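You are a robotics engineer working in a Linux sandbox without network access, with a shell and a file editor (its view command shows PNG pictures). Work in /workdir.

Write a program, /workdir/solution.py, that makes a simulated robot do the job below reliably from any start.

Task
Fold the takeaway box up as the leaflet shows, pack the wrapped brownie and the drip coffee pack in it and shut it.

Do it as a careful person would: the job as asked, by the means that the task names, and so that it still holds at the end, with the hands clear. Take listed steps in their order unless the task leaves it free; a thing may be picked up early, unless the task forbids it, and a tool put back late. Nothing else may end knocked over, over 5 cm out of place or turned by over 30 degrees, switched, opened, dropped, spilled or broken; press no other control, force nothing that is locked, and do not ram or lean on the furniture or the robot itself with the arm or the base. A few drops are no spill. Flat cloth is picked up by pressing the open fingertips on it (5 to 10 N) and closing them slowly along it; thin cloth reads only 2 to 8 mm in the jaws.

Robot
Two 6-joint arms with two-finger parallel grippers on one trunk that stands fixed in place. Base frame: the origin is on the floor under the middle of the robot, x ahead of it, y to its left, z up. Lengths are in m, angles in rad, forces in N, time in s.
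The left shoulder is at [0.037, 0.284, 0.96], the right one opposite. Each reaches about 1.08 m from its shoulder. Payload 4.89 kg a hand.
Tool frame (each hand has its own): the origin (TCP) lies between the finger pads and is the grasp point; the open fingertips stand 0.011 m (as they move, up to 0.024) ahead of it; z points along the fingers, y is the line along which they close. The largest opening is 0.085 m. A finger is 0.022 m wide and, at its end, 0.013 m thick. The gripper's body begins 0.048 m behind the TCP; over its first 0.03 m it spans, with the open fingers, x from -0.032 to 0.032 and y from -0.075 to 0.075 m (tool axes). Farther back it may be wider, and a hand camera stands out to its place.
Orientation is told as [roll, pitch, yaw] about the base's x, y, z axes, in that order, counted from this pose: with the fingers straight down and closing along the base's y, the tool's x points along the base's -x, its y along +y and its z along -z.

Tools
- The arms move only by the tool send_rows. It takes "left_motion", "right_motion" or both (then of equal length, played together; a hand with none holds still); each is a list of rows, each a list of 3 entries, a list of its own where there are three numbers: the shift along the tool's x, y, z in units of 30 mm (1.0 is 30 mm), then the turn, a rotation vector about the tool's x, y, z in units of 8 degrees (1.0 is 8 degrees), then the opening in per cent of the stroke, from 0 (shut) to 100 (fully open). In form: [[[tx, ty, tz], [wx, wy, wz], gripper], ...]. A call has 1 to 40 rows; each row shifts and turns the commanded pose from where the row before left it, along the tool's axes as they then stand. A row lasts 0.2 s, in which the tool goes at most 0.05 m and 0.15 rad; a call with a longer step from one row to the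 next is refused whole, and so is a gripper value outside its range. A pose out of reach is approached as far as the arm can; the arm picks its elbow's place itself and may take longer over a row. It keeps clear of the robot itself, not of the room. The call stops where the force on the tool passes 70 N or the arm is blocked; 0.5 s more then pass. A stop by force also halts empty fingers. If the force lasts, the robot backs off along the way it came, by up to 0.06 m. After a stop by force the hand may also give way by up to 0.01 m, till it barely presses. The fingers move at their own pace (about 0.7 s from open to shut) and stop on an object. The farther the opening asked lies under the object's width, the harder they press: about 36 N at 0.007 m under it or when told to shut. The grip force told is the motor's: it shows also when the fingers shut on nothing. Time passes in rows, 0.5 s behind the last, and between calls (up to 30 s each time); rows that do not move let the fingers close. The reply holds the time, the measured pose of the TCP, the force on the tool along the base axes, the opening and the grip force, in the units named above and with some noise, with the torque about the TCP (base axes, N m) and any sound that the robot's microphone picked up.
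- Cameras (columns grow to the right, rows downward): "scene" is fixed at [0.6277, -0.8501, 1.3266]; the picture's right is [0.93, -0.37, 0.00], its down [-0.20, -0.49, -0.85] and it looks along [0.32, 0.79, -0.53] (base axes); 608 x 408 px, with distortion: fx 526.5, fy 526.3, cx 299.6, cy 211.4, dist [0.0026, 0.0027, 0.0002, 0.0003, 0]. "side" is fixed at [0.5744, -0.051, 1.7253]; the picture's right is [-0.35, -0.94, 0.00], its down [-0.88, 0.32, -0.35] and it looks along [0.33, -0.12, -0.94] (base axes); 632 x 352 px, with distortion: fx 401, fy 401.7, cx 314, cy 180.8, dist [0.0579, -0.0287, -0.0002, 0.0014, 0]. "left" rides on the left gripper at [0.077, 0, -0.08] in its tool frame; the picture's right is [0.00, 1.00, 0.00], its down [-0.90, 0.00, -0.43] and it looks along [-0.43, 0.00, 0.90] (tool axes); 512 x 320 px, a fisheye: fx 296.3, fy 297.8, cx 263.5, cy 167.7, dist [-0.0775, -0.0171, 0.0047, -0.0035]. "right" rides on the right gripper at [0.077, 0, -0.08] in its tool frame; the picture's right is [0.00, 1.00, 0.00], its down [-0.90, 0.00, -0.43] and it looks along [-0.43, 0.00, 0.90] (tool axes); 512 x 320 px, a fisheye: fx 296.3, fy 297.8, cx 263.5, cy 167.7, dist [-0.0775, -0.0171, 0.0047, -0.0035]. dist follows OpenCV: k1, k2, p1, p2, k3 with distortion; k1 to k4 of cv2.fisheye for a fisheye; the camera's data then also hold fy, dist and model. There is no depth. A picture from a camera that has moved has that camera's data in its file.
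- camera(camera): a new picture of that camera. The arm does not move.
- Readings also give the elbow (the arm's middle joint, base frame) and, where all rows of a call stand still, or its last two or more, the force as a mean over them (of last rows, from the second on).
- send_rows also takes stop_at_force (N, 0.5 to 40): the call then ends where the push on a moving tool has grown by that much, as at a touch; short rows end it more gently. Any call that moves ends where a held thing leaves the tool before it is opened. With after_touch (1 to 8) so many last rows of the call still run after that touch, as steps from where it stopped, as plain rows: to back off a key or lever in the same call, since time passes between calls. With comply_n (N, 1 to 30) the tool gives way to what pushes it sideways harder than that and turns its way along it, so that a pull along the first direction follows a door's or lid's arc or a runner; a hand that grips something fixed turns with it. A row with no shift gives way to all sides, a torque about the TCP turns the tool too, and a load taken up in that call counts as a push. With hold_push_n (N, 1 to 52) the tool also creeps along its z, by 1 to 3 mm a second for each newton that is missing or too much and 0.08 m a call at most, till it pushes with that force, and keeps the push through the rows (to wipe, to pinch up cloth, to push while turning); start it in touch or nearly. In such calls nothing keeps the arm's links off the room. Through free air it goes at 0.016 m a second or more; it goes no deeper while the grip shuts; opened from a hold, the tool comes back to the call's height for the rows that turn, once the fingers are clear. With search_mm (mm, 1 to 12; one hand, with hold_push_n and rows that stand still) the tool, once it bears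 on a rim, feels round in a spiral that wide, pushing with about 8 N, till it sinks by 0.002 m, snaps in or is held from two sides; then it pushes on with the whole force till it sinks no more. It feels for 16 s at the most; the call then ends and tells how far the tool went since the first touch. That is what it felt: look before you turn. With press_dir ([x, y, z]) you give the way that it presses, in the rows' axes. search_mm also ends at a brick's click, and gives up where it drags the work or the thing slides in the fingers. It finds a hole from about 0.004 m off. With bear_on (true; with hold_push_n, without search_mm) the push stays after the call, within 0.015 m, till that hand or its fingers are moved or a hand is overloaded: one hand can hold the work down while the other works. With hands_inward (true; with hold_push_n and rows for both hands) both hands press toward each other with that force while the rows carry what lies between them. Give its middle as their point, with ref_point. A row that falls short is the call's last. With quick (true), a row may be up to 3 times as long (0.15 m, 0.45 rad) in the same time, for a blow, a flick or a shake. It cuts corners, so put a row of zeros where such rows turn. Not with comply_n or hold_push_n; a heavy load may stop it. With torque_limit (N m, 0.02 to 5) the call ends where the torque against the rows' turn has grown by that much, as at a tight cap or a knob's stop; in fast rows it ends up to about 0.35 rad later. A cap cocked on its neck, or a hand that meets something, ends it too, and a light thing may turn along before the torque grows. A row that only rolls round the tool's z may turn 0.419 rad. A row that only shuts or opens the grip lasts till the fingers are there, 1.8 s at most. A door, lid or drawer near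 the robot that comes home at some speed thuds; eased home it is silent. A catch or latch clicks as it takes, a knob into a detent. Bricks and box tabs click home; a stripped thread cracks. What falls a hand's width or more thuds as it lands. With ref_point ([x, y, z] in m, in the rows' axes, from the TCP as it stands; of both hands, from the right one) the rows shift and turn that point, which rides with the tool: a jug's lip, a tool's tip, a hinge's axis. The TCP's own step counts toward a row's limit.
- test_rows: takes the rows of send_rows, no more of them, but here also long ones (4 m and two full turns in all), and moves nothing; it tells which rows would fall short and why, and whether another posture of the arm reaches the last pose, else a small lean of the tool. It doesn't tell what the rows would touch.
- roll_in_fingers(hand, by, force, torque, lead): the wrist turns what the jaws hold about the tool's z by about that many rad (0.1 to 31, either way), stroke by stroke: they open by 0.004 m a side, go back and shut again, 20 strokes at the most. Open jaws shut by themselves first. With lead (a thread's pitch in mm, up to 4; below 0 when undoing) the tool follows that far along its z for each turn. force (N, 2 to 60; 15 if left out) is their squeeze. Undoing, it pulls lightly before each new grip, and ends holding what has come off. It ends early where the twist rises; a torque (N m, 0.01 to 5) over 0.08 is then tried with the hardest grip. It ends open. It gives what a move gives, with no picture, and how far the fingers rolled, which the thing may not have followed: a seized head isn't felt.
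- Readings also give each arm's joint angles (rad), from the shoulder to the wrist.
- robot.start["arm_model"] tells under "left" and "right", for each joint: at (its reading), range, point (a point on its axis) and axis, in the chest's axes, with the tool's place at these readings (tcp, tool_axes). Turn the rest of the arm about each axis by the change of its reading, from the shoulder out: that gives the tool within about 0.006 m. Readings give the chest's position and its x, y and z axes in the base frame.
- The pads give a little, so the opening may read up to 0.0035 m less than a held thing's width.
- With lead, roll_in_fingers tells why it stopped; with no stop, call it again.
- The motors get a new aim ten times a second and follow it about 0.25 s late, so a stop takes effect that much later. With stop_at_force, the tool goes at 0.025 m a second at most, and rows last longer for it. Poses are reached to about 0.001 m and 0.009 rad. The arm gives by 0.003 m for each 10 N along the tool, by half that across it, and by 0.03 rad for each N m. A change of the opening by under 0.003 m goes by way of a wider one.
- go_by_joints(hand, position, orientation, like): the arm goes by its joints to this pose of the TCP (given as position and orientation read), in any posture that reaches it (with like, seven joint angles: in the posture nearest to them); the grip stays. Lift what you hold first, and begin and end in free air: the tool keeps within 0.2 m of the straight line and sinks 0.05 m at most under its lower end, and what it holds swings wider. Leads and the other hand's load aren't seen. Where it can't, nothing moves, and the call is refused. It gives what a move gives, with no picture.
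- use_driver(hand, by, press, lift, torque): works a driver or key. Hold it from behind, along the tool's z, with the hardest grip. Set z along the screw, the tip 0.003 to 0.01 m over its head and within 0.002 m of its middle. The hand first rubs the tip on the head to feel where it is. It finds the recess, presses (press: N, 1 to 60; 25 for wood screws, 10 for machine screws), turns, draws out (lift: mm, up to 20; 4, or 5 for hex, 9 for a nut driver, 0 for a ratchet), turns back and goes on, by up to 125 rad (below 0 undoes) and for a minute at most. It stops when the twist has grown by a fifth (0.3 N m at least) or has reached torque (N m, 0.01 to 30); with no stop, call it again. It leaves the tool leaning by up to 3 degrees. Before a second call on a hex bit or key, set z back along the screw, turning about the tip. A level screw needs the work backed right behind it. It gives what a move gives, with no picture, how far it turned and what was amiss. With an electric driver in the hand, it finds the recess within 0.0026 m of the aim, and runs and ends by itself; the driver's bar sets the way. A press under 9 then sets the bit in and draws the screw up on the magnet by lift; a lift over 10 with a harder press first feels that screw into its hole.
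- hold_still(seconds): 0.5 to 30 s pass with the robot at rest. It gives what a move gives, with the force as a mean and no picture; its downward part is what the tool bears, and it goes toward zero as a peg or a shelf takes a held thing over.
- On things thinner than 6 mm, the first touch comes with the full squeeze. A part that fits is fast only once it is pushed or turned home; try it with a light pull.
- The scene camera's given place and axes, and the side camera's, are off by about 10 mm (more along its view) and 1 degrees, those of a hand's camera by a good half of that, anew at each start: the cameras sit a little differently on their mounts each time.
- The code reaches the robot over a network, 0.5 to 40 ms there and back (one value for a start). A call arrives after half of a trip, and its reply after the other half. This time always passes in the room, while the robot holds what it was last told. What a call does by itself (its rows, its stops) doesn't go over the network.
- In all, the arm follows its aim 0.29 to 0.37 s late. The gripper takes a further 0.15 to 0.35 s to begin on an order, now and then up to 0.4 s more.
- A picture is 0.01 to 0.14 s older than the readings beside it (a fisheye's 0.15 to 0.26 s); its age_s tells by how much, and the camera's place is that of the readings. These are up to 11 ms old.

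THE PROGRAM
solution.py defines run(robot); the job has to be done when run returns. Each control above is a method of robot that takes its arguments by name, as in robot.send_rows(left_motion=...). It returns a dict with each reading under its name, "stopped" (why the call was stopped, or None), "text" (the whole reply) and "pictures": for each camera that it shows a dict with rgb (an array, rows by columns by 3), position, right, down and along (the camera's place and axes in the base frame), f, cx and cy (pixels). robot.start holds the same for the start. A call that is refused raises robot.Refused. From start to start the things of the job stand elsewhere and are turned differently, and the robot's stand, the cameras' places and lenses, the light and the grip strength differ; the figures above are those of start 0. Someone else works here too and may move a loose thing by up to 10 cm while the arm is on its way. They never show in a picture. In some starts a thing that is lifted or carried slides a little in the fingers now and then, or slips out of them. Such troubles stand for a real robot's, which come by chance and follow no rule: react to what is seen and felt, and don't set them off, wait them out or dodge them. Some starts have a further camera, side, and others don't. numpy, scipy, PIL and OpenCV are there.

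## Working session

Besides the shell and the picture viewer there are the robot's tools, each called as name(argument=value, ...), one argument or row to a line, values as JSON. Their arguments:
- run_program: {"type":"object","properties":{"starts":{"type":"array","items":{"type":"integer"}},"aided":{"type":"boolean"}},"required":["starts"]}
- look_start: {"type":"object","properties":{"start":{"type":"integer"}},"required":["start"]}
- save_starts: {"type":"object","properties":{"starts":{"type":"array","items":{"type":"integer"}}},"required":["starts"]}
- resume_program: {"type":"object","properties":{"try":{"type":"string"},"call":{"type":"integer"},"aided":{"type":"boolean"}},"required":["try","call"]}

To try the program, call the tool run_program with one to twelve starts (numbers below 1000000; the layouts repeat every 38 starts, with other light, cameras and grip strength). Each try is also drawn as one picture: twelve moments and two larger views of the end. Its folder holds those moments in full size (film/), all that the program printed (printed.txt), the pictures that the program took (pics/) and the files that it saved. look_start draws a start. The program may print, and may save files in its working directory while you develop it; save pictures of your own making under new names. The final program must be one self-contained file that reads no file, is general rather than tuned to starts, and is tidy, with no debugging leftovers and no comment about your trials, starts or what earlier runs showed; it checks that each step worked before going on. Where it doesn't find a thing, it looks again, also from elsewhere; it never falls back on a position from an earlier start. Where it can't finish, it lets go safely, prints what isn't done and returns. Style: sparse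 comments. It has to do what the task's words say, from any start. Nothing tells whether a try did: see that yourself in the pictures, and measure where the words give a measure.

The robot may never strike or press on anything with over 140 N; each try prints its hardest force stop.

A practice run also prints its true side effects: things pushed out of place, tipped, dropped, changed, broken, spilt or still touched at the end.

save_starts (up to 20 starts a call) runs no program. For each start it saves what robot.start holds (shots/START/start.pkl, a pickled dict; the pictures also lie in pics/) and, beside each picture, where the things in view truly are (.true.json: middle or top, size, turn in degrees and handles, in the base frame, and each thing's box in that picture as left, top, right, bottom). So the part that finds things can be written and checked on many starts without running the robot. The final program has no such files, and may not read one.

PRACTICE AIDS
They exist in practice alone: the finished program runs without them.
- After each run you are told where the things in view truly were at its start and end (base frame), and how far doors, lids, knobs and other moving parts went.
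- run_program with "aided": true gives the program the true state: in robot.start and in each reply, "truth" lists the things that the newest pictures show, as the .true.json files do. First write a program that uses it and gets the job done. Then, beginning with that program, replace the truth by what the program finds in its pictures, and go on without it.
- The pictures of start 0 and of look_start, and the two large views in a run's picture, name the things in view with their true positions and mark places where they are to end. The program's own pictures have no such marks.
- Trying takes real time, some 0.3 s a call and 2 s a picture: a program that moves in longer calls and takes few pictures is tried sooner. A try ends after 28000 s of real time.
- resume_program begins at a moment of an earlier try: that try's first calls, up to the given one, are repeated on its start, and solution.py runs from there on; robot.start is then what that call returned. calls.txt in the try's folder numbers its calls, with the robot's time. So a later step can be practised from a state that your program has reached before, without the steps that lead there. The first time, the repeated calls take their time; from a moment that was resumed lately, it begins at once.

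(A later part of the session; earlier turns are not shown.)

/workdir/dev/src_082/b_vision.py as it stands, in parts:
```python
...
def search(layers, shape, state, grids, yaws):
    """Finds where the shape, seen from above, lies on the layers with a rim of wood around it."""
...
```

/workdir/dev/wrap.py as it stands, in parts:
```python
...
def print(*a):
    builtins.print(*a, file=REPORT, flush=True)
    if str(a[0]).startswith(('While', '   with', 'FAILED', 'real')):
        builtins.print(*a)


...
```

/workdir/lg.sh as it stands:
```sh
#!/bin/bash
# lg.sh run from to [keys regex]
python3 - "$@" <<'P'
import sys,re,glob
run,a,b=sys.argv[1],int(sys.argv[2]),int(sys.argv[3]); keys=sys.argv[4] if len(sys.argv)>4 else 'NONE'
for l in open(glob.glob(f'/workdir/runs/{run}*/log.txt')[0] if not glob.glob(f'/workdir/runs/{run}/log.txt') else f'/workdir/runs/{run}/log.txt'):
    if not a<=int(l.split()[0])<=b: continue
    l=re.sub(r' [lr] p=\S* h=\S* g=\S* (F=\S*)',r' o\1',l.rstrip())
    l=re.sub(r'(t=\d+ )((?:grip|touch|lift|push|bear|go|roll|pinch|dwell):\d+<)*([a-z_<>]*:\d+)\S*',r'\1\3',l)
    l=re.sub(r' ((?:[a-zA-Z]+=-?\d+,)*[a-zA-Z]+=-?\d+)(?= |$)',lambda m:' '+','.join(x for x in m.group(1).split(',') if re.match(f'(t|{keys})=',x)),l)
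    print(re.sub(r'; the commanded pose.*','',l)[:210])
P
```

```bash
cd /workdir && cat runs/083_start38/report.txt | cut -c1-230; ./lg.sh 083_start38 10 62 'front|back|lid'
```

```text
== 0 find the blank (call 0)
#12 spot coffee by survey: True [1, 0, 0]
#12 spot brownie by survey: True [-2, -1, 0]
#12 t=25 survey at 798,-143,1 err [0.3, -0.6, 0.8, 0.5] cof[1, 0, 0] bro[-2, -1, 0] 
table {'x': 663, 'y': -143, 'z': 749, 'yaw': 0} mounts [-2.9, 2.1, 0.3, -0.1, -0.2, 0.8, 0.0, 4.0, 0.2, -0.5, -0.3, -0.3, 0.4, 0.1] ['coffee', 'brownie']
== 1 lift the lid (call 12)
#12 carry [[798, -143, 1], [745, -143, -8]]
#19 t=44 look 0.88 at 799,-142,0 err [1.0, -0.2, 0.8, 0.5] cof[1, 0, 0] bro[-2, -1, 0] 
#34 t=64 look 0.85 at 745,-143,-8 err [0.2, -0.6, 0.8, 0.1] cof[1, 0, 0] bro[-2, -1, 0] 
#41 t=77 look 0.84 at 745,-143,-8 err [0.3, -0.6, 0.8, 0.1] cof[1, 0, 0] bro[-2, -1, 0] 
#58 t=104 look 0.73 at 744,-143,-8 err [0.3, -0.8, -0.1, 0.8] cof[1, 0, 0] bro[-1, -1, 0] back=11/10 lid=36/36
== 2 raise the back wall (call 58)
While trying to raise the back wall: a pose is out of reach
   withdraw at call 59 ['raise_back:971', 'arrive:442', 'go:439', 'move:435']
#68 t=119 look 0.80 at 741,-141,-8 err [0.6, -1.0, -0.1, 0.0] cof[1, 0, 0] bro[-1, -1, 0] back=11/10 lid=35/?
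#75 t=131 look 0.79 at 742,-141,-8 err [1.0, -1.2, -0.1, 0.1] cof[1, 0, 0] bro[-1, 0, 0] back=11/10 lid=35/36
While trying to raise the back wall: a pose is out of reach
   withdraw at call 76 ['raise_back:971', 'arrive:442', 'go:439', 'move:435']
#85 t=147 look 0.82 at 739,-140,-8 err [0.0, -1.2, 0.2, -0.1] cof[1, 0, 0] bro[-1, 0, 0] back=11/11 lid=35/?
#85 carry [[739, -140, -8], [757, -183, -14]]
#92 t=160 look 0.78 at 738,-140,-8 err [-0.5, -1.3, 0.2, -0.2] cof[1, 0, 0] bro[-1, 0, 0] back=11/? lid=35/?
#107 t=180 look 0.77 at 755,-184,-13 err [-0.5, -1.0, 0.2, -0.4] cof[1, 0, 0] bro[-1, 0, 0] back=11/? lid=35/?
#114 t=193 look 0.78 at 756,-184,-13 err [0.6, -0.5, 0.2, -0.1] cof[1, 0, 0] bro[-1, 0, 0] back=11/11 lid=35/36
While trying to raise the back wall: a pose is out of reach
   withdraw at call 117 ['raise_back:972', 'go:439', 'move:435']
#126 t=211 look 0.83 at 753,-182,-13 err [0.5, -1.2, -0.0, 0.7] cof[1, 0, 0] bro[-1, 0, 0] back=12/11 lid=35/?
#133 t=223 look 0.77 at 754,-182,-13 err [0.4, -0.4, -0.0, -0.0] cof[1, 0, 0] bro[-1, 0, 0] back=12/11 lid=35/36
While trying to raise the back wall: a pose is out of reach
   withdraw at call 136 ['raise_back:972', 'go:439', 'move:435']
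FAILED at call 143 Failed('gave up') []
real 515 sim 237.9
10 t=25 stereo:757 l* p=[-98,153,188] h=153.1 g=85.2/0.1 F=[1,0,0] r* p=[-98,-151,188] h=153.4 g=85.3/0.1 F=[-1,0,0]
13 t=35 park:752 l* p=[-90,272,179] h=167.6 g=85.2/0.0 F=[0,-1,0] oF=[0,0,1]
14 t=37 park:752 oF=[0,0,0] r* p=[-93,-271,180] h=169.3 g=85.3/0.0 F=[0,-1,0]
15 t=38 park:752 oF=[-1,1,0] r* p=[-93,-269,180] h=169.3 g=85.3/0.0 F=[-1,0,0]
16 t=42 take_tab:1367 l* p=[1,226,40] h=28.6 g=85.2/0.1 F=[0,1,0] oF=[0,0,0]
17 t=42 take_tab:1367 l* p=[0,226,39] h=28.3 g=85.2/0.1 F=[-1,0,0] oF=[1,0,0]
18 t=44 look:805 oF=[1,1,1] r* p=[-27,-147,194] h=158.1 g=85.3/0.0 F=[0,0,1]
20 t=46 take_tab:1369 l* p=[-1,226,22] h=11.0 g=85.2/0.1 F=[0,0,0] oF=[1,0,0]
21 t=46 take_tab:1369 l* p=[0,226,22] h=11.1 g=85.2/0.1 F=[-1,0,0] oF=[0,0,0]
22 t=48 take_tab:1370 l* p=[1,227,10] h=-1.1 g=85.2/0.5 F=[0,0,0] oF=[0,0,0]  stopped in row 6 (left hand): the force on the tool changed by as much as was asked
23 t=50 take_tab:1371 l* p=[-1,197,10] h=-0.6 g=85.2/0.1 F=[-1,-1,0] oF=[0,-1,1]
24 t=51 take_tab:1372 l* p=[0,197,10] h=-0.6 g=85.2/0.0 F=[1,-1,-1] oF=[0,0,0]
25 t=53 take_tab:1373 l* p=[0,197,13] h=-0.0 g=78.8/26.0 F=[-2,0,4] oF=[0,1,0]
26 t=55 park:752 oF=[-1,0,6] r* p=[-91,-269,184] h=172.7 g=85.3/0.1 F=[0,-1,0]
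27 t=56 carry:1396 l* p=[2,198,14] h=0.7 g=78.8/25.8 F=[0,-1,0] oF=[-1,0,0]
28 t=57 carry:1401 l* p=[1,198,15] h=1.7 g=78.8/25.5 F=[1,-1,0] oF=[-1,0,0]
29 t=58 carry:1401 l* p=[1,198,14] h=0.9 g=78.8/25.5 F=[0,-1,-1] oF=[0,0,0]
30 t=59 let_go:473 l* p=[0,198,14] h=1.2 g=78.8/25.5 F=[0,-1,0] oF=[0,-1,0]
31 t=61 let_go:478 l* p=[-1,198,14] h=3.0 g=85.1/0.0 F=[1,0,0] oF=[0,0,0]
32 t=62 let_go:481 l* p=[1,198,86] h=74.7 g=85.1/0.1 F=[1,0,0] oF=[0,0,0]
33 t=64 look:805 oF=[-1,1,-1] r* p=[-28,-145,193] h=157.5 g=85.3/0.0 F=[0,1,1]
35 t=68 press:899 l* p=[-27,-20,27] h=11.8 g=85.1/0.0 F=[0,-1,1] oF=[0,0,0]
36 t=69 press:899 l* p=[-28,-21,27] h=11.8 g=85.1/0.1 F=[0,0,0] oF=[1,0,0]
37 t=71 press:900 l* p=[-29,-20,17] h=1.9 g=85.1/0.1 F=[1,1,0] oF=[0,-1,0]  stopped in row 6 (left hand): the force on the tool changed by as much as was asked
38 t=73 press:903 l* p=[-29,-20,16] h=1.1 g=85.8/1.9 F=[-6,4,40] oF=[1,0,0]
39 t=74 relax:464 l* p=[-29,-20,16] h=1.2 g=85.8/1.4 F=[1,1,40] oF=[0,0,0]
40 t=77 look:805 oF=[0,1,40] r* p=[-28,-147,193] h=157.3 g=85.3/0.1 F=[0,0,0]
42 t=80 lift_edge:930 oF=[0,1,41] r* p=[190,-100,61] h=36.7 g=0.1/26.2 F=[0,0,0]
43 t=81 lift_edge:932 oF=[1,1,40] r* p=[190,-102,31] h=6.2 g=0.1/26.2 F=[1,0,0]
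44 t=82 lift_edge:932 oF=[1,1,40] r* p=[192,-102,30] h=4.9 g=0.1/26.4 F=[-1,0,0]
45 t=82 lift_edge:933 oF=[1,1,39] r* p=[189,-102,25] h=0.6 g=0.1/26.5 F=[-1,2,2]
46 t=84 lift_edge:936 oF=[1,0,39] r* p=[183,-103,25] h=0.4 g=0.1/26.3 F=[3,0,4]
47 t=85 lift_edge:936 oF=[0,1,40] r* p=[182,-103,25] h=0.3 g=0.1/34.2 F=[11,1,3]
48 t=86 lift_edge:939 oF=[0,1,40] r* p=[181,-103,27] h=2.5 g=0.1/33.3 F=[7,1,0]
49 t=86 lift_edge:939 oF=[-1,1,39] r* p=[181,-103,33] h=8.0 g=0.1/33.7 F=[9,1,0] back=2,lid=2
50 t=87 lift_edge:939 oF=[0,1,40] r* p=[179,-103,39] h=14.1 g=0.1/33.3 F=[12,-2,0] back=3,lid=4
51 t=88 lift_edge:939 oF=[-1,1,40] r* p=[178,-103,47] h=21.7 g=0.1/33.9 F=[13,-3,1] back=5,lid=7
52 t=90 lift_edge:943 oF=[-2,1,40] r* p=[161,-103,78] h=52.7 g=0.1/33.9 F=[8,-2,3] back=4,lid=35
53 t=92 lift_lid:961 oF=[-1,2,39] r* p=[191,-104,38] h=14.6 g=0.1/26.7 F=[1,0,0] lid=12
54 t=93 lift_lid:962 oF=[-2,1,40] r* p=[178,-105,36] h=11.8 g=0.1/34.6 F=[13,1,3] lid=12
55 t=99 lift_lid:963 oF=[-1,1,41] r* p=[35,-106,119] h=94.7 g=0.1/26.5 F=[0,0,0] back=10,lid=36
56 t=101 lift_lid:964 oF=[-1,0,39] r* p=[155,-175,161] h=136.9 g=0.1/27.1 F=[-1,0,0] back=10,lid=36
57 t=104 look:805 oF=[-2,0,40] r* p=[-29,-147,192] h=156.0 g=84.7/0.0 F=[0,0,0] back=10,lid=36
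59 t=107 raise_back:971 oF=[-2,0,41] r* p=[138,-184,86] h=40.4 g=84.7/0.0 F=[1,0,1] back=10,lid=36  right hand out of reach, approached as far as the arm can: row 9 (row 9: joint 3 at its end (1 is at the shoul
61 t=108 let_go:481 oF=[-1,0,40] r* p=[139,-188,88] h=42.7 g=84.7/0.0 F=[0,-1,0] back=10,lid=36  right hand out of reach, approached as far as the arm can: row 1 (row 1: joint 3 at its end (1 is at the shoulder
62 t=111 park:752 oF=[-1,1,39] r* p=[-49,-281,178] h=166.5 g=84.7/0.1 F=[0,0,0] back=10,lid=36
```

```bash
cd /workdir && for r in runs/082_start* runs/083_start*; do echo -n "$(basename $r): "; grep "lift_lid" $r/log.txt | tail -7 | python3 -c "
import sys,re
o=[]
for l in sys.stdin:
    m=re.search(r'r\* p=(\S+) h=(\S+) g=\S+ F=(\S+) ?(.*)',l)
    if m: o.append(m.group(3)+' '+','.join(x for x in m.group(4).strip().split(',') if re.match('back|lid|wR',x)))
print(' | '.join(o))"; done; ./lg.sh 083_start40 40 90 'back|lid|wR'
```

```text
082_start24: [10,-1,1] wR=3,back=4,lid=4 | [13,-2,2] wR=5,back=5,lid=8 | [8,-2,3] wR=15,lid=44 | [0,-1,0] lid=17 | [12,1,3] lid=18 | [3,0,1] wR=11,back=62,lid=72 | [0,-1,0] back=26,wR=1,lid=34
082_start26: [12,-1,1] wR=3,back=4,lid=5 | [12,-2,2] wR=4,back=5,lid=7 | [7,-2,3] wR=14,back=3,lid=38 | [0,0,0] lid=14 | [11,1,3] lid=15 | [2,-1,0] wR=11,back=54,lid=81 | [0,0,-1] back=22,wR=1,lid=39
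082_start27: [13,-1,2] wR=3,back=4,lid=5 | [13,-3,2] wR=5,back=5,lid=8 | [6,-3,4] wR=15,lid=42 | [0,0,0] wR=1,lid=16 | [12,1,4] wR=1,lid=17 | [1,-1,1] wR=12,back=59,lid=77 | [0,0,0] back=24,wR=2,lid=37
082_start28: [11,-1,2] wR=3,back=4,lid=5 | [12,0,1] wR=5,back=5,lid=7 | [7,-1,4] wR=15,back=1,lid=42 | [0,0,0] lid=16 | [14,2,3] lid=17 | [2,0,1] wR=10,back=60,lid=76 | [0,0,0] back=25,wR=1,lid=36
082_start29: [10,-2,0] wR=3,back=4,lid=4 | [15,-2,2] wR=5,back=5,lid=8 | [8,-1,4] wR=14,back=3,lid=39 | [1,-1,0] lid=14 | [9,0,3] lid=15 | [2,-1,1] wR=10,back=54,lid=81 | [-1,-1,0] back=22,wR=1,lid=39
082_start31: [10,-3,0] wR=3,back=4,lid=4 | [12,-2,1] wR=5,back=5,lid=7 | [7,-3,3] wR=15,back=1,lid=42 | [-1,0,0] lid=16 | [12,1,2] lid=17 | [2,-2,1] wR=11,back=58,lid=77 | [0,0,0] back=24,wR=1,lid=37
082_start32: [11,0,1] wR=3,back=4,lid=5 | [13,-1,1] wR=4,back=5,lid=7 | [9,-1,3] wR=14,back=4,lid=36 | [0,0,0] lid=13 | [9,-2,2] lid=13 | [3,0,1] wR=12,back=53,lid=81 | [0,0,0] back=21,wR=1,lid=38
082_start33: [13,-1,0] wR=3,back=4,lid=4 | [13,0,1] wR=4,back=5,lid=7 | [8,-2,4] wR=14,back=3,lid=38 | [0,0,1] lid=14 | [12,0,2] lid=15 | [2,1,2] wR=11,back=55,lid=79 | [0,0,-1] back=22,wR=1,lid=38
082_start34: [13,-1,0] wR=3,back=4,lid=5 | [12,-3,2] wR=5,back=5,lid=8 | [8,-1,2] wR=14,back=4,lid=36 | [1,0,0] lid=12 | [13,3,2] lid=13 | [2,-1,1] wR=11,back=51,lid=86 | [-1,-1,0] back=20,wR=1,lid=41
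082_start35: [12,-1,1] wR=3,back=4,lid=5 | [15,-1,2] wR=5,back=5,lid=8 | [8,-2,3] wR=14,back=2,lid=40 | [0,1,0] lid=15 | [12,1,2] lid=16 | [2,-1,1] wR=11,back=57,lid=78 | [0,0,0] back=23,wR=1,lid=37
082_start36: [12,-2,2] wR=3,back=5,lid=5 | [13,-1,2] wR=4,back=7,lid=8 | [7,-3,3] wR=10,back=4,lid=41 | [0,1,0] wR=1,lid=15 | [11,0,3] wR=1,lid=16 | [3,-1,1] wR=12,back=57,lid=78 | [1,0,0] back=24,wR=1,lid=37
082_start37: [12,-2,1] wR=3,back=4,lid=4 | [13,-1,1] wR=5,back=6,lid=8 | [8,0,3] wR=14,lid=44 | [1,0,0] lid=17 | [13,0,4] lid=18 | [2,0,1] wR=10,back=62,lid=74 | [0,1,-1] back=26,wR=1,lid=35
083_start38: [12,-2,0] wR=3,back=3,lid=4 | [13,-3,1] wR=4,back=5,lid=7 | [8,-2,3] wR=14,back=4,lid=35 | [1,0,0] lid=12 | [13,1,3] lid=12 | [0,0,0] back=10,lid=36 | [-1,0,0] back=10,lid=36
083_start40: [5,-1,2] wR=4,lid=41 | [3,-4,2] wR=5,lid=44 | [1,0,0] wR=5,back=8,lid=42 | [0,-1,0] wR=1,back=3,lid=30 | [3,-1,0] wR=2,back=3,lid=31 | [2,-1,1] wR=10,back=53,lid=84 | [-1,0,-1] back=21,wR=1,lid=41
083_start47: [9,-4,1] wR=3,back=4,lid=4 | [13,-1,1] wR=4,back=5,lid=7 | [9,-3,5] wR=15,back=3,lid=38 | [-1,0,0] lid=14 | [12,-1,3] lid=15 | [2,0,2] wR=11,back=54,lid=82 | [0,0,0] back=22,wR=1,lid=39
083_start50: [14,-2,2] wR=4,back=4,lid=6 | [11,-2,0] wR=5,back=6,lid=7 | [7,-2,4] wR=14,lid=44 | [-1,0,0] lid=17 | [11,1,3] lid=18 | [2,1,2] wR=11,back=62,lid=72 | [0,-1,1] back=26,wR=1,lid=34
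083_start51: [12,-3,2] wR=4,back=4,lid=5 | [13,-4,2] wR=5,back=6,lid=7 | [7,-3,2] wR=15,back=1,lid=41 | [-1,0,0] wR=1,lid=15 | [11,-1,2] lid=14 | [2,1,1] wR=11,back=54,lid=82 | [0,0,1] back=22,wR=2,lid=40
083_start56: [12,-3,1] wR=3,back=4,lid=5 | [14,-1,1] wR=5,back=5,lid=8 | [7,-1,3] wR=14,back=2,lid=41 | [0,0,0] lid=15 | [10,1,3] lid=16 | [2,-2,2] wR=12,back=59,lid=76 | [0,0,0] back=24,wR=1,lid=36
083_start58: [9,-2,0] wR=3,back=4,lid=4 | [13,-1,1] wR=4,back=5,lid=7 | [6,-2,3] wR=14,back=2,lid=40 | [0,1,0] lid=15 | [9,-1,2] lid=16 | [2,-2,1] wR=12,back=58,lid=77 | [0,-1,0] back=24,wR=1,lid=37
083_start60: [14,-3,1] wR=3,back=3,lid=5 | [14,0,2] wR=5,back=5,lid=8 | [7,-1,3] wR=14,lid=43 | [0,0,0] lid=17 | [11,0,3] wR=1,lid=18 | [2,1,2] wR=10,back=58,lid=78 | [0,0,-1] back=24,wR=1,lid=37
083_start64: [10,0,0] wR=3,back=5,lid=4 | [10,-1,1] wR=5,back=6,lid=7 | [7,-2,4] wR=13,back=4,lid=38 | [0,0,0] lid=13 | [12,-1,2] lid=13 | [2,0,1] wR=11,back=53,lid=83 | [-1,0,0] back=21,wR=1,lid=40
083_start66: [9,-5,1] wR=3,back=4,lid=4 | [13,-2,2] wR=5,back=5,lid=8 | [8,-1,4] wR=14,back=2,lid=40 | [0,-1,-1] lid=15 | [11,1,3] lid=17 | [3,-1,1] wR=10,back=61,lid=74 | [-1,0,0] back=25,wR=1,lid=36
083_start77: [12,-1,1] wR=3,back=4,lid=5 | [14,-2,1] wR=5,back=5,lid=8 | [7,-2,3] wR=15,back=3,lid=38 | [0,0,0] lid=14 | [13,1,2] lid=15 | [2,0,2] wR=10,back=54,lid=81 | [0,1,0] back=22,wR=1,lid=39
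083_start80: [10,-3,0] wR=3,back=4,lid=4 | [12,-4,1] wR=5,back=5,lid=8 | [7,-1,3] wR=15,back=1,lid=41 | [0,0,0] lid=16 | [14,-1,4] lid=15 | [2,-2,1] wR=12,back=57,lid=79 | [0,0,0] back=23,wR=1,lid=38
40 t=77 look:805 oF=[0,-1,40] r* p=[-26,-148,193] h=157.5 g=85.3/0.1 F=[0,-1,0]
42 t=80 lift_edge:930 oF=[-1,2,39] r* p=[190,-103,60] h=35.7 g=0.0/31.5 F=[-1,0,1]
43 t=81 lift_edge:932 oF=[1,0,40] r* p=[191,-101,31] h=5.9 g=0.0/31.1 F=[0,0,0]
44 t=82 lift_edge:932 oF=[1,1,40] r* p=[191,-101,30] h=5.8 g=0.0/31.7 F=[-1,0,-1]
45 t=83 lift_edge:933 oF=[2,1,40] r* p=[190,-102,25] h=0.5 g=0.0/31.0 F=[-1,0,4]
46 t=84 lift_edge:936 oF=[1,0,39] r* p=[183,-105,25] h=0.5 g=0.0/30.5 F=[1,0,1]
47 t=86 lift_edge:936 oF=[-1,1,39] r* p=[182,-104,25] h=0.5 g=0.0/33.8 F=[5,0,2]
48 t=86 lift_edge:936 oF=[-1,1,40] r* p=[181,-105,25] h=0.5 g=0.0/33.8 F=[9,0,1]
49 t=87 lift_edge:936 oF=[-1,0,39] r* p=[180,-106,25] h=0.6 g=0.0/34.2 F=[14,-2,0]
50 t=88 lift_edge:939 oF=[-3,0,40] r* p=[180,-106,29] h=4.3 g=0.0/34.4 F=[12,-2,0]
51 t=89 lift_edge:939 oF=[-2,0,40] r* p=[180,-106,34] h=9.3 g=0.0/34.1 F=[9,-2,0] wR=2,back=2,lid=2
52 t=90 lift_edge:939 oF=[-3,1,41] r* p=[178,-106,41] h=15.9 g=0.0/33.3 F=[15,-4,1] wR=3,back=3,lid=6
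53 t=91 lift_edge:939 oF=[-4,1,41] r* p=[177,-106,48] h=23.0 g=0.0/33.5 F=[14,-3,3] wR=5,back=5,lid=8
54 t=93 lift_edge:943 oF=[-3,1,40] r* p=[160,-105,79] h=54.6 g=0.0/33.4 F=[8,-5,3] wR=14,back=5,lid=34
55 t=95 lift_lid:961 oF=[-3,0,39] r* p=[190,-107,40] h=15.9 g=0.0/31.2 F=[1,0,0] lid=11
56 t=96 lift_lid:962 oF=[-4,-1,40] r* p=[178,-106,36] h=11.9 g=0.0/34.5 F=[10,1,1] lid=12
57 t=102 lift_lid:963 oF=[-3,1,39] r* p=[35,-105,116] h=92.7 g=0.0/30.6 F=[0,0,0]
58 t=104 lift_lid:964 oF=[-2,1,39] r* p=[155,-175,161] h=136.9 g=0.0/31.2 F=[0,-1,0]
59 t=107 look:805 oF=[-3,0,40] r* p=[-29,-149,194] h=158.1 g=85.3/0.0 F=[-1,0,0] lid=28
62 t=109 park:752 oF=[-2,0,40] r* p=[-52,-279,178] h=167.1 g=85.3/0.0 F=[1,0,-1] lid=28
63 t=110 let_go:480 l* p=[-30,-18,18] h=2.8 g=85.3/0.1 F=[0,-1,4] oF=[0,0,0] lid=28
64 t=111 let_go:481 l* p=[-67,-16,81] h=66.3 g=85.3/0.1 F=[1,0,0] oF=[0,1,0] back=1
65 t=113 withdraw:871 l* p=[-67,43,165] h=150.2 g=85.3/0.1 F=[1,0,-2] oF=[0,0,0] back=1,lid=28
66 t=115 park:752 l* p=[-126,256,177] h=166.0 g=85.3/0.0 F=[0,0,0] oF=[0,0,1]
67 t=118 look:805 oF=[-1,0,0] r* p=[-26,-149,192] h=156.1 g=85.3/0.0 F=[0,0,0] back=1
69 t=121 press:899 l* p=[-28,-21,28] h=13.0 g=85.3/0.0 F=[1,0,0] oF=[1,0,0] back=1,lid=28
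70 t=122 press:899 l* p=[-28,-20,28] h=12.9 g=85.3/0.1 F=[0,0,0] oF=[0,0,0] back=1,lid=28
71 t=124 press:900 l* p=[-29,-20,18] h=3.0 g=85.3/0.9 F=[-1,0,1] oF=[0,0,1] back=1,lid=28 stopped in row 5 (left hand): the force on the tool changed by as much as was asked
72 t=126 press:903 l* p=[-30,-20,17] h=2.0 g=85.3/1.2 F=[-7,4,39] oF=[-1,0,0] back=1,lid=28
73 t=127 relax:464 l* p=[-30,-20,17] h=2.0 g=85.3/1.6 F=[1,1,39] oF=[0,0,0] back=1,lid=28
74 t=130 look:805 oF=[1,1,39] r* p=[-27,-148,193] h=157.0 g=85.3/0.0 F=[0,1,-1] back=1,lid=28
76 t=133 lift_edge:930 oF=[0,3,39] r* p=[193,-102,61] h=36.3 g=0.1/33.0 F=[0,0,0] back=1,lid=28
77 t=134 lift_edge:932 oF=[1,2,40] r* p=[191,-103,31] h=6.1 g=0.1/33.1 F=[1,0,0] back=1,lid=28
78 t=135 lift_edge:932 oF=[2,1,40] r* p=[192,-103,31] h=6.3 g=0.1/32.8 F=[0,1,0] back=1,lid=28
79 t=136 lift_edge:933 oF=[1,1,39] r* p=[190,-103,25] h=0.1 g=0.1/33.0 F=[1,1,4] back=1,lid=28
80 t=137 lift_edge:936 oF=[1,1,37] r* p=[184,-104,25] h=0.2 g=0.1/32.3 F=[2,1,4] back=1,lid=28
81 t=138 lift_edge:936 oF=[2,2,38] r* p=[181,-103,25] h=0.2 g=0.1/32.7 F=[2,-1,4] back=1,lid=28
82 t=139 lift_edge:936 oF=[1,1,38] r* p=[178,-103,25] h=0.1 g=0.1/33.1 F=[3,-1,4] back=1,lid=28
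83 t=140 lift_edge:936 oF=[1,1,38] r* p=[175,-102,25] h=-0.0 g=0.1/33.3 F=[2,-1,5] back=1,lid=28
84 t=140 lift_edge:936 oF=[1,1,39] r* p=[173,-102,25] h=0.4 g=0.1/34.1 F=[5,-1,3] lid=29
85 t=141 lift_edge:936 oF=[1,2,38] r* p=[172,-103,25] h=0.7 g=0.1/33.7 F=[8,1,5] wR=1,lid=30
86 t=142 lift_edge:936 oF=[0,0,39] r* p=[170,-103,27] h=2.4 g=0.1/33.8 F=[10,0,6] wR=1,lid=32
87 t=143 lift_edge:939 oF=[0,2,39] r* p=[169,-103,29] h=4.2 g=0.1/33.8 F=[8,-2,5] wR=2,lid=34
88 t=144 lift_edge:939 oF=[0,1,39] r* p=[166,-103,33] h=8.2 g=0.1/33.8 F=[7,-1,4] wR=3,lid=37
89 t=145 lift_edge:939 oF=[0,0,39] r* p=[163,-103,36] h=11.7 g=0.1/33.8 F=[5,-1,2] wR=4,lid=41
90 t=146 lift_edge:939 oF=[0,2,39] r* p=[160,-103,40] h=15.1 g=0.1/33.6 F=[3,-4,2] wR=5,lid=44
```

```bash
cd /workdir && for r in runs/082_start* runs/083_start*; do echo -n "$(basename $r): "; grep "raise_front" $r/log.txt | grep -B6 -A2 "lift_edge:94[23]" | python3 -c "
import sys,re
o=[]
for l in sys.stdin:
    m=re.search(r'r\* p=(\S+) h=(\S+) g=\S+ F=(\S+) ?(.*)',l)
    if m: o.append(m.group(3)+' '+','.join(x[6:] for x in m.group(4).strip().split(',') if re.match('front',x)))
print(' | '.join(o))"; done; grep -v "spot" runs/083_start80/report.txt | cut -c1-200 | sed -n 1,60p
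```

```text
082_start24: [-6,2,0]  | [-10,-2,1]  | [-9,-2,0] 2 | [-11,-4,-1] 7 | [-11,-3,-2] 12 | [-11,-2,-1] 16 | [-5,-2,-1] 38 | [1,0,0] 14 | [-3,-1,-1] 34
082_start26: [-8,0,0]  | [-12,-3,0]  | [-9,-4,0] 2 | [-11,-4,-1] 6 | [-10,-3,-1] 10 | [-11,-3,-2] 16 | [-7,-2,1] 36 | [1,-1,0] 13 | [-1,1,-2] 34
082_start27: [-6,-1,0]  | [-10,-2,1]  | [-11,-4,0] 2 | [-11,-3,0] 6 | [-9,-2,-3] 11 | [-11,-3,-1] 16 | [-7,-2,0] 38 | [1,0,0] 14 | [-3,0,-2] 35
082_start28: [-4,0,1]  | [-10,-2,2]  | [-9,-2,-1] 2 | [-11,-3,-1] 6 | [-10,-3,-2] 11 | [-9,-4,-1] 16 | [-6,-4,-1] 36 | [0,-1,1] 13 | [-3,1,-2] 35
082_start29: [-8,-1,2]  | [-11,-3,2]  | [-11,-4,-1]  | [-11,-4,-2] 6 | [-10,-5,-1] 11 | [-12,-5,-1] 16 | [-9,-2,1] 37 | [1,0,0] 14 | [-3,0,0] 35
082_start31: [-6,-1,0]  | [-12,-3,1]  | [-10,-4,-1] 1 | [-11,-5,-2] 5 | [-8,-3,-2] 11 | [-13,-3,-2] 15 | [-7,-1,1] 36 | [1,-1,0] 13 | [-5,-1,-2] 35
082_start32: [-9,-2,1]  | [-13,-4,3]  | [-8,-1,0] 1 | [-10,-3,0] 5 | [-10,-3,-1] 10 | [-12,-4,-1] 14 | [-8,-3,0] 36 | [0,0,0] 13 | [-2,-1,-3] 36
082_start33: [-8,-2,1]  | [-13,-3,2]  | [-10,-4,0] 2 | [-8,-1,-1] 7 | [-10,-2,-2] 12 | [-9,-3,-2] 16 | [-8,-2,0] 38 | [0,0,0] 14 | [-2,0,-2] 35
082_start34: [-8,0,2]  | [-13,-5,3]  | [-8,-2,0] 2 | [-11,-4,-2] 5 | [-10,-4,-1] 10 | [-10,-3,-1] 16 | [-6,0,0] 36 | [1,0,0] 13 | [-4,1,-3] 35
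082_start35: [-8,-4,1]  | [-13,-7,1]  | [-9,-3,-1] 3 | [-10,-5,-1] 6 | [-9,-4,-1] 10 | [-11,-6,-2] 16 | [-8,-4,1] 36 | [1,0,0] 13 | [-2,0,-2] 34
082_start36: [-7,-1,0]  | [-11,-1,3]  | [-9,-1,-1] 2 | [-9,-1,-1] 6 | [-10,-3,-1] 11 | [-10,0,-1] 17 | [-7,-3,-1] 36 | [0,0,0] 13 | [-2,1,-3] 35
082_start37: [-6,-1,0]  | [-11,-1,2]  | [-9,-1,-1] 1 | [-11,-3,-1] 5 | [-11,-3,-1] 11 | [-11,-2,-2] 16 | [-6,-1,-1] 38 | [0,0,0] 14 | [-2,-1,-2] 35
083_start38: 
083_start40: [-8,0,1]  | [-12,-4,1]  | [-12,-5,1] 2 | [-9,-3,-1] 6 | [-11,-1,-2] 12 | [-10,-2,-2] 17 | [-4,0,-1] 36 | [1,1,1] 13 | [-3,1,-3] 36
083_start47: [-7,-2,0]  | [-13,-4,1]  | [-8,-4,-2] 3 | [-11,-3,-1] 6 | [-10,-1,-2] 12 | [-11,-4,-2] 17 | [-5,0,-1] 38 | [0,-1,1] 14 | [-3,1,-2] 36
083_start50: [-9,-2,0]  | [-13,-4,2]  | [-13,-6,0]  | [-8,-4,-1] 6 | [-10,-4,-1] 10 | [-8,-3,-2] 15 | [0,-1,-1]  | [0,0,1]  | [0,0,0] 
083_start51: [-9,-2,1]  | [-12,-4,2]  | [-11,-5,0]  | [-10,-5,-1] 5 | [-10,-3,-2] 10 | [-10,-3,-2] 15 | [-6,-2,0] 37 | [0,1,-1] 14 | [-3,0,-2] 36
083_start56: [-3,-1,1]  | [-11,-3,4]  | [-10,-3,-2] 1 | [-8,-2,-1] 5 | [-10,-5,-2] 11 | [-10,-2,-2] 15 | [-8,-4,0] 37 | [0,0,0] 14 | [-3,0,-2] 36
083_start58: [-8,-1,0]  | [-13,-3,4]  | [-8,-4,-1] 1 | [-9,-2,-2] 6 | [-12,-4,-1] 11 | [-12,-4,-1] 16 | [-7,-1,-1] 37 | [1,-1,0] 14 | [-3,-1,-2] 36
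083_start60: [-9,-2,1]  | [-13,-4,2]  | [-12,-5,-1] 2 | [-10,-5,-2] 6 | [-11,-4,-1] 10 | [-10,-2,-2] 15 | [-6,0,-1] 37 | [0,0,0] 14 | [-3,-1,-2] 36
083_start64: [-7,-1,1]  | [-11,-5,1]  | [-10,-4,0] 2 | [-7,-3,-1] 5 | [-12,-5,-2] 10 | [-10,-4,-1] 16 | [-9,-2,1] 36 | [0,1,0] 13 | [-2,-2,-2] 36
083_start66: [-7,-4,1]  | [-12,-6,1]  | [-11,-5,-1] 2 | [-11,-6,-1] 7 | [-11,-4,-2] 11 | [-9,-4,-2] 17 | [-5,-2,-1] 38 | [0,0,0] 14 | [-2,-1,-2] 36
083_start77: [-2,0,6]  | [-11,1,7]  | [-7,0,0]  | [-9,-1,-1] 5 | [-10,-3,-1] 10 | [-8,-2,-2] 15 | [-8,-4,1] 35 | [0,0,0] 13 | [-3,1,-2] 36
083_start80: [-5,1,5]  | [-11,-3,5]  | [-8,-3,0] 1 | [-7,0,-1] 4 | [-9,-3,-1] 10 | [-12,-6,-1] 14 | [0,1,-1] 5 | [0,0,0] 5 | [0,1,0] 5 | [-4,1,1] 5 | [-10,-3,1] 5 | [-11,-5,0] 8 | [-8,-5,0] 12 | [-7,-5,0] 17 | [-10,-4,-1] 23 | [-2,-1,-2] 40 | [-1,0,0] 15 | [-2,0,-2] 36
== 0 find the blank (call 0)
#12 t=23 survey at 699,-135,45 err [-1.0, 0.0, 0.3, -0.2] cof[-1, -2, 0] bro[-2, 1, 4] 
table {'x': 604, 'y': -230, 'z': 748, 'yaw': 45} mounts [-1.2, -2.1, 11.4, -0.4, -0.0, 0.1, 0.4, 0.6, 0.4, -9.4, 0.6, -0.1, 0.1, -0.1] ['coffee', 'brownie']
== 1 lift the lid (call 12)
#12 carry [[699, -135, 45], [634, -143, 37]]
#19 t=43 look 0.82 at 700,-135,45 err [-0.7, -0.4, 0.3, -0.2] cof[-1, -2, 0] bro[-2, 1, 4] 
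#34 t=65 look 0.81 at 633,-144,37 err [0.1, 0.2, 0.3, 0.1] cof[-1, -2, 0] bro[-2, 1, 4] 
#41 t=79 look 0.82 at 633,-144,37 err [-1.1, 0.6, 0.3, 0.1] cof[-1, -2, 0] bro[-2, 1, 4] 
#59 t=109 look 0.75 at 631,-146,37 err [-2.5, 0.3, -0.1, -0.0] cof[-1, -2, 0] bro[-2, 1, 4] back=22/23 lid=39/38
== 2 raise the back wall (call 59)
#59 carry [[631, -146, 37], [696, -138, -5]]
#64 t=117 look 0.75 at 632,-143,37 err [-0.4, 0.3, -0.1, -0.2] cof[-1, -2, 0] bro[-2, 1, 4] back=22/? lid=39/38
#70 t=128 look 0.74 at 632,-144,37 err [-1.1, -0.1, -0.1, -0.1] cof[-1, -2, 0] bro[-2, 1, 4] back=22/? lid=39/?
#87 t=152 look 0.73 at 696,-137,-5 err [-0.6, 1.0, -0.1, -0.0] cof[-1, -2, 0] bro[-2, 1, 4] back=22/23 lid=39/?
#94 t=166 look 0.77 at 695,-138,-5 err [-1.0, -0.2, -0.1, 0.3] cof[-1, -2, 0] bro[-2, 1, 4] back=22/23 lid=39/38
#106 t=202 look 0.64 at 695,-141,-5 err [-0.5, -3.2, -0.0, 0.1] cof[-1, -2, 0] bro[-2, 1, 4] back=82/80 lid=-45/-43 eBL=-40/-44 eBR=-40/-44
== 3 raise the front wall (call 106)
#116 t=217 look 0.69 at 693,-138,-5 err [-0.9, -2.3, -0.0, 0.1] cof[-1, -2, 0] bro[-2, 1, 4] back=82/80 lid=-45/-43 eBL=-40/-44 eBR=-40/-44
#119 t=222 look 0.75 at 691,-137,-5 err [-0.4, -1.1, -0.0, 0.2] cof[-1, -2, 0] bro[-2, 1, 4] back=82/80 lid=-45/-43 eBL=-40/-44 eBR=-40/?
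#127 t=234 look 0.72 at 692,-137,-5 err [-1.3, -1.6, -0.0, 0.1] cof[-1, -2, 0] bro[-2, 1, 4] back=82/80 lid=-45/-43 eBL=-40/-44 eBR=-40/-44
#149 t=278 look 0.58 at 692,-139,-4 err [-1.3, -3.3, -0.1, -0.3] cof[-1, -2, 0] bro[-2, 1, 4] front=10/5 back=82/80 lid=-45/-44 eFL=-40/0 eBL=-40/-44 eFR=-40/? eBR=-40/-44
While trying to raise the front wall: a fold does not stand as it should
   withdraw at call 149 ['confirm:823']
#157 t=291 look 0.74 at 690,-138,-4 err [-0.8, -2.7, -0.1, -0.5] cof[-1, -2, 0] bro[1, -1, 3] front=6/5 back=82/80 lid=-45/-44 eBL=-40/? eFR=9/0 eBR=-40/-44
#157 carry [[690, -138, -4], [606, -115, 37]]
#164 t=304 look 0.76 at 690,-134,-5 err [-0.9, 1.0, -0.1, -0.5] cof[-1, -2, 0] bro[1, -1, 3] front=6/5 back=82/? lid=-45/? eBL=-40/-44 eFR=9/0 eBR=-40/-44
#181 t=330 look 0.75 at 604,-115,37 err [-0.4, 0.8, -0.1, -0.0] cof[-1, -2, 0] bro[1, -1, 3] front=6/? back=82/? lid=-45/? eBL=-40/-44 eFR=9/0 eBR=-40/-44
#189 t=345 look 0.74 at 605,-116,37 err [-0.9, 0.6, -0.1, 0.1] cof[-1, -2, 0] bro[1, -1, 3] front=6/5 back=82/80 lid=-45/-44 eBL=-40/-44 eFR=9/? eBR=-40/-44
#211 t=390 look 0.81 at 606,-116,38 err [-1.8, -0.1, -0.2, -0.1] cof[-1, -2, 0] bro[1, -1, 3] front=81/78 back=82/80 lid=-45/-44 eFL=-40/-40 eBL=-40/-44 eFR=-40/-38 eBR=-40/-44
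== 4 fold the left ears (call 211)
#215 t=395 look 0.78 at 603,-113,37 err [-1.2, 1.8, -0.2, -0.8] cof[-1, -2, 0] bro[1, -1, 3] front=81/? back=82/? lid=-45/? eFL=-40/-40 eBL=-40/-44 eFR=-40/-38 eBR=-40/-44
#222 t=407 look 0.77 at 603,-114,37 err [-1.5, 1.3, -0.2, -0.9] cof[-1, -2, 0] bro[1, -1, 3] front=81/78 back=82/80 lid=-45/-44 eFL=-40/-40 eBL=-40/? eFR=-40/-38 eBR=-40/-44
#242 t=458 look 0.83 at 603,-114,37 err [-1.4, 1.3, -0.0, -0.8] cof[-1, -2, 0] bro[1, -1, 3] front=88/84 back=82/82 lid=-45/-44 eFL=90/91 eBL=90/89 eFR=-40/-38 eBR=-40/-44
== 5 fold the right ears (call 242)
#246 t=463 look 0.79 at 603,-115,37 err [-1.1, 0.4, -0.0, 0.4] cof[-1, -2, 0] bro[1, -1, 3] front=88/? back=82/? lid=-45/? eFL=90/91 eBL=90/89 eFR=-40/-38 eBR=-40/-44
#253 t=475 look 0.79 at 603,-115,37 err [-1.3, 0.5, -0.0, 0.5] cof[-2, -2, 0] bro[1, -1, 3] front=88/84 back=82/82 lid=-45/-44 eFL=90/91 eBL=90/89 eFR=-40/-38 eBR=-40/-44
#273 t=526 look 0.83 at 603,-116,38 err [-1.4, -0.2, 0.1, 0.5] cof[-2, -2, 0] bro[1, -1, 3] front=86/84 back=82/82 lid=-45/-44 eFL=90/91 eBL=90/89 eFR=90/93 eBR=89/90
== 6 square the walls (call 273)
#288 t=557 look 0.82 at 603,-116,38 err [-1.5, -0.4, 0.1, 0.5] cof[-2, -2, 0] bro[1, -1, 3] front=91/89 back=91/91 lid=-45/-42 eFL=90/91 eBL=90/89 eFR=90/93 eBR=89/90
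== 7 raise the right side (call 288)
#307 t=596 look 0.86 at 604,-117,37 err [-1.7, -1.7, 0.1, 0.4] cof[-2, -2, 0] bro[1, -1, 3] front=91/89 back=91/91 lid=-45/-42 eFL=90/91 eBL=90/89 eFR=90/? eBR=89/? oR=51/? tR=3/1 iR=17/19
== 8 lock the right side (call 307)
#329 t=638 look 0.82 at 604,-117,37 err [-1.9, -0.5, 0.1, -0.8] cof[-2, -2, 0] bro[1, -1, 3] front=91/89 back=91/91 lid=-45/-43 eFL=90/91 eBL=90/89 eFR=90/? eBR=89/? oR=88/? tR=82/84 iR=98/95
== 9 raise the left side (call 329)
#333 t=643 look 0.84 at 602,-114,37 err [-0.9, 1.8, 0.1, -0.8] cof[-2, -2, 0] bro[1, -1, 3] front=91/? back=91/? lid=-45/? eFL=90/91 eBL=90/89 eFR=90/89 eBR=89/89 oR=88/90 tR=82/84 iR=98/95
#340 t=656 look 0.80 at 601,-112,37 err [-1.4, 1.4, 0.1, -0.2] cof[-2, -2, 0] bro[1, -1, 3] front=91/89 back=91/91 lid=-45/-43 eFL=90/91 eBL=90/? eFR=90/89 eBR=89/89 oR=88/90 tR=82/85 iR=98/96
#360 t=696 look 0.81 at 603,-113,37 err [-1.0, 0.6, 0.1, -0.2] cof[-2, -2, 0] bro[1, -1, 3] front=91/89 back=91/91 lid=-45/-43 eFL=90/91 eBL=90/? iL=10/? eFR=90/90 eBR=89/90 oR=88/90 tR=82/85 iR=98/96
While trying to raise the left side: a fold does not stand as it should
   withdraw at call 360 ['confirm:823']
#369 t=709 look 0.81 at 603,-113,37 err [-1.1, 0.9, 0.1, -0.1] cof[-2, -2, 0] bro[1, -1, 3] front=91/89 back=91/91 lid=-45/-43 eFL=90/91 eBL=90/89 iL=10/11 eFR=90/? eBR=89/? oR=88/? tR=82/85 iR=98/?
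#376 t=721 look 0.80 at 602,-112,37 err [-1.2, 1.0, 0.1, -0.3] cof[-2, -2, 0] bro[1, -1, 3] front=91/89 back=91/91 lid=-45/-43 eFL=90/91 eBL=90/? iL=10/? eFR=90/89 eBR=89/89 oR=88/90 tR=82/85 iR=98/95
#396 t=761 look 0.86 at 603,-112,36 err [-1.8, 1.0, 0.1, -0.5] cof[-2, -2, 0] bro[1, -1, 3] front=91/89 back=91/91 lid=-45/-43 eFL=90/? eBL=90/? oL=41/? tL=13/6 iL=20/26 eFR=90/90 eBR=89/90 oR=88/90 t
== 10 lock the left side (call 396)
#419 t=806 look 0.84 at 602,-111,37 err [-1.4, 0.6, 0.1, 0.2] cof[-2, -2, 0] bro[1, -1, 3] front=91/89 back=91/91 lid=-45/-43 eFL=90/? eBL=90/? oL=90/? tL=82/83 iL=98/96 eFR=90/89 eBR=89/89 oR=88/90 t
== 11 fold the flap (call 419)
#419 carry [[602, -111, 37], [614, -107, 61]]
#426 t=817 look 0.84 at 614,-107,61 err [-0.3, 0.8, 0.1, -0.1] cof[-2, -2, 0] bro[1, -1, 3] front=91/89 back=91/91 lid=-45/-43 eFL=90/? eBL=90/? oL=90/? tL=82/83 iL=98/? eFR=90/89 eBR=89/89 oR=88/90 t
#436 t=844 look 0.84 at 615,-107,61 err [-0.2, 1.3, 0.1, -0.1] cof[-2, -2, 0] bro[1, -1, 3] front=91/89 back=91/91 lid=-44/-48 flap=56/? eFL=90/? eBL=90/? oL=90/? tL=82/83 iL=98/? eFR=90/89 eBR=89/89 
== 12 fold the left wing (call 436)
#452 t=889 look 0.93 at 615,-106,61 err [-0.9, 0.8, 0.1, -0.4] cof[-2, -2, 0] bro[1, -1, 3] front=91/89 back=91/91 lid=-55/-53 flap=56/? eFL=90/? eBL=90/? oL=90/? tL=82/83 iL=98/? wL=95/92 eFR=90/89 e
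```

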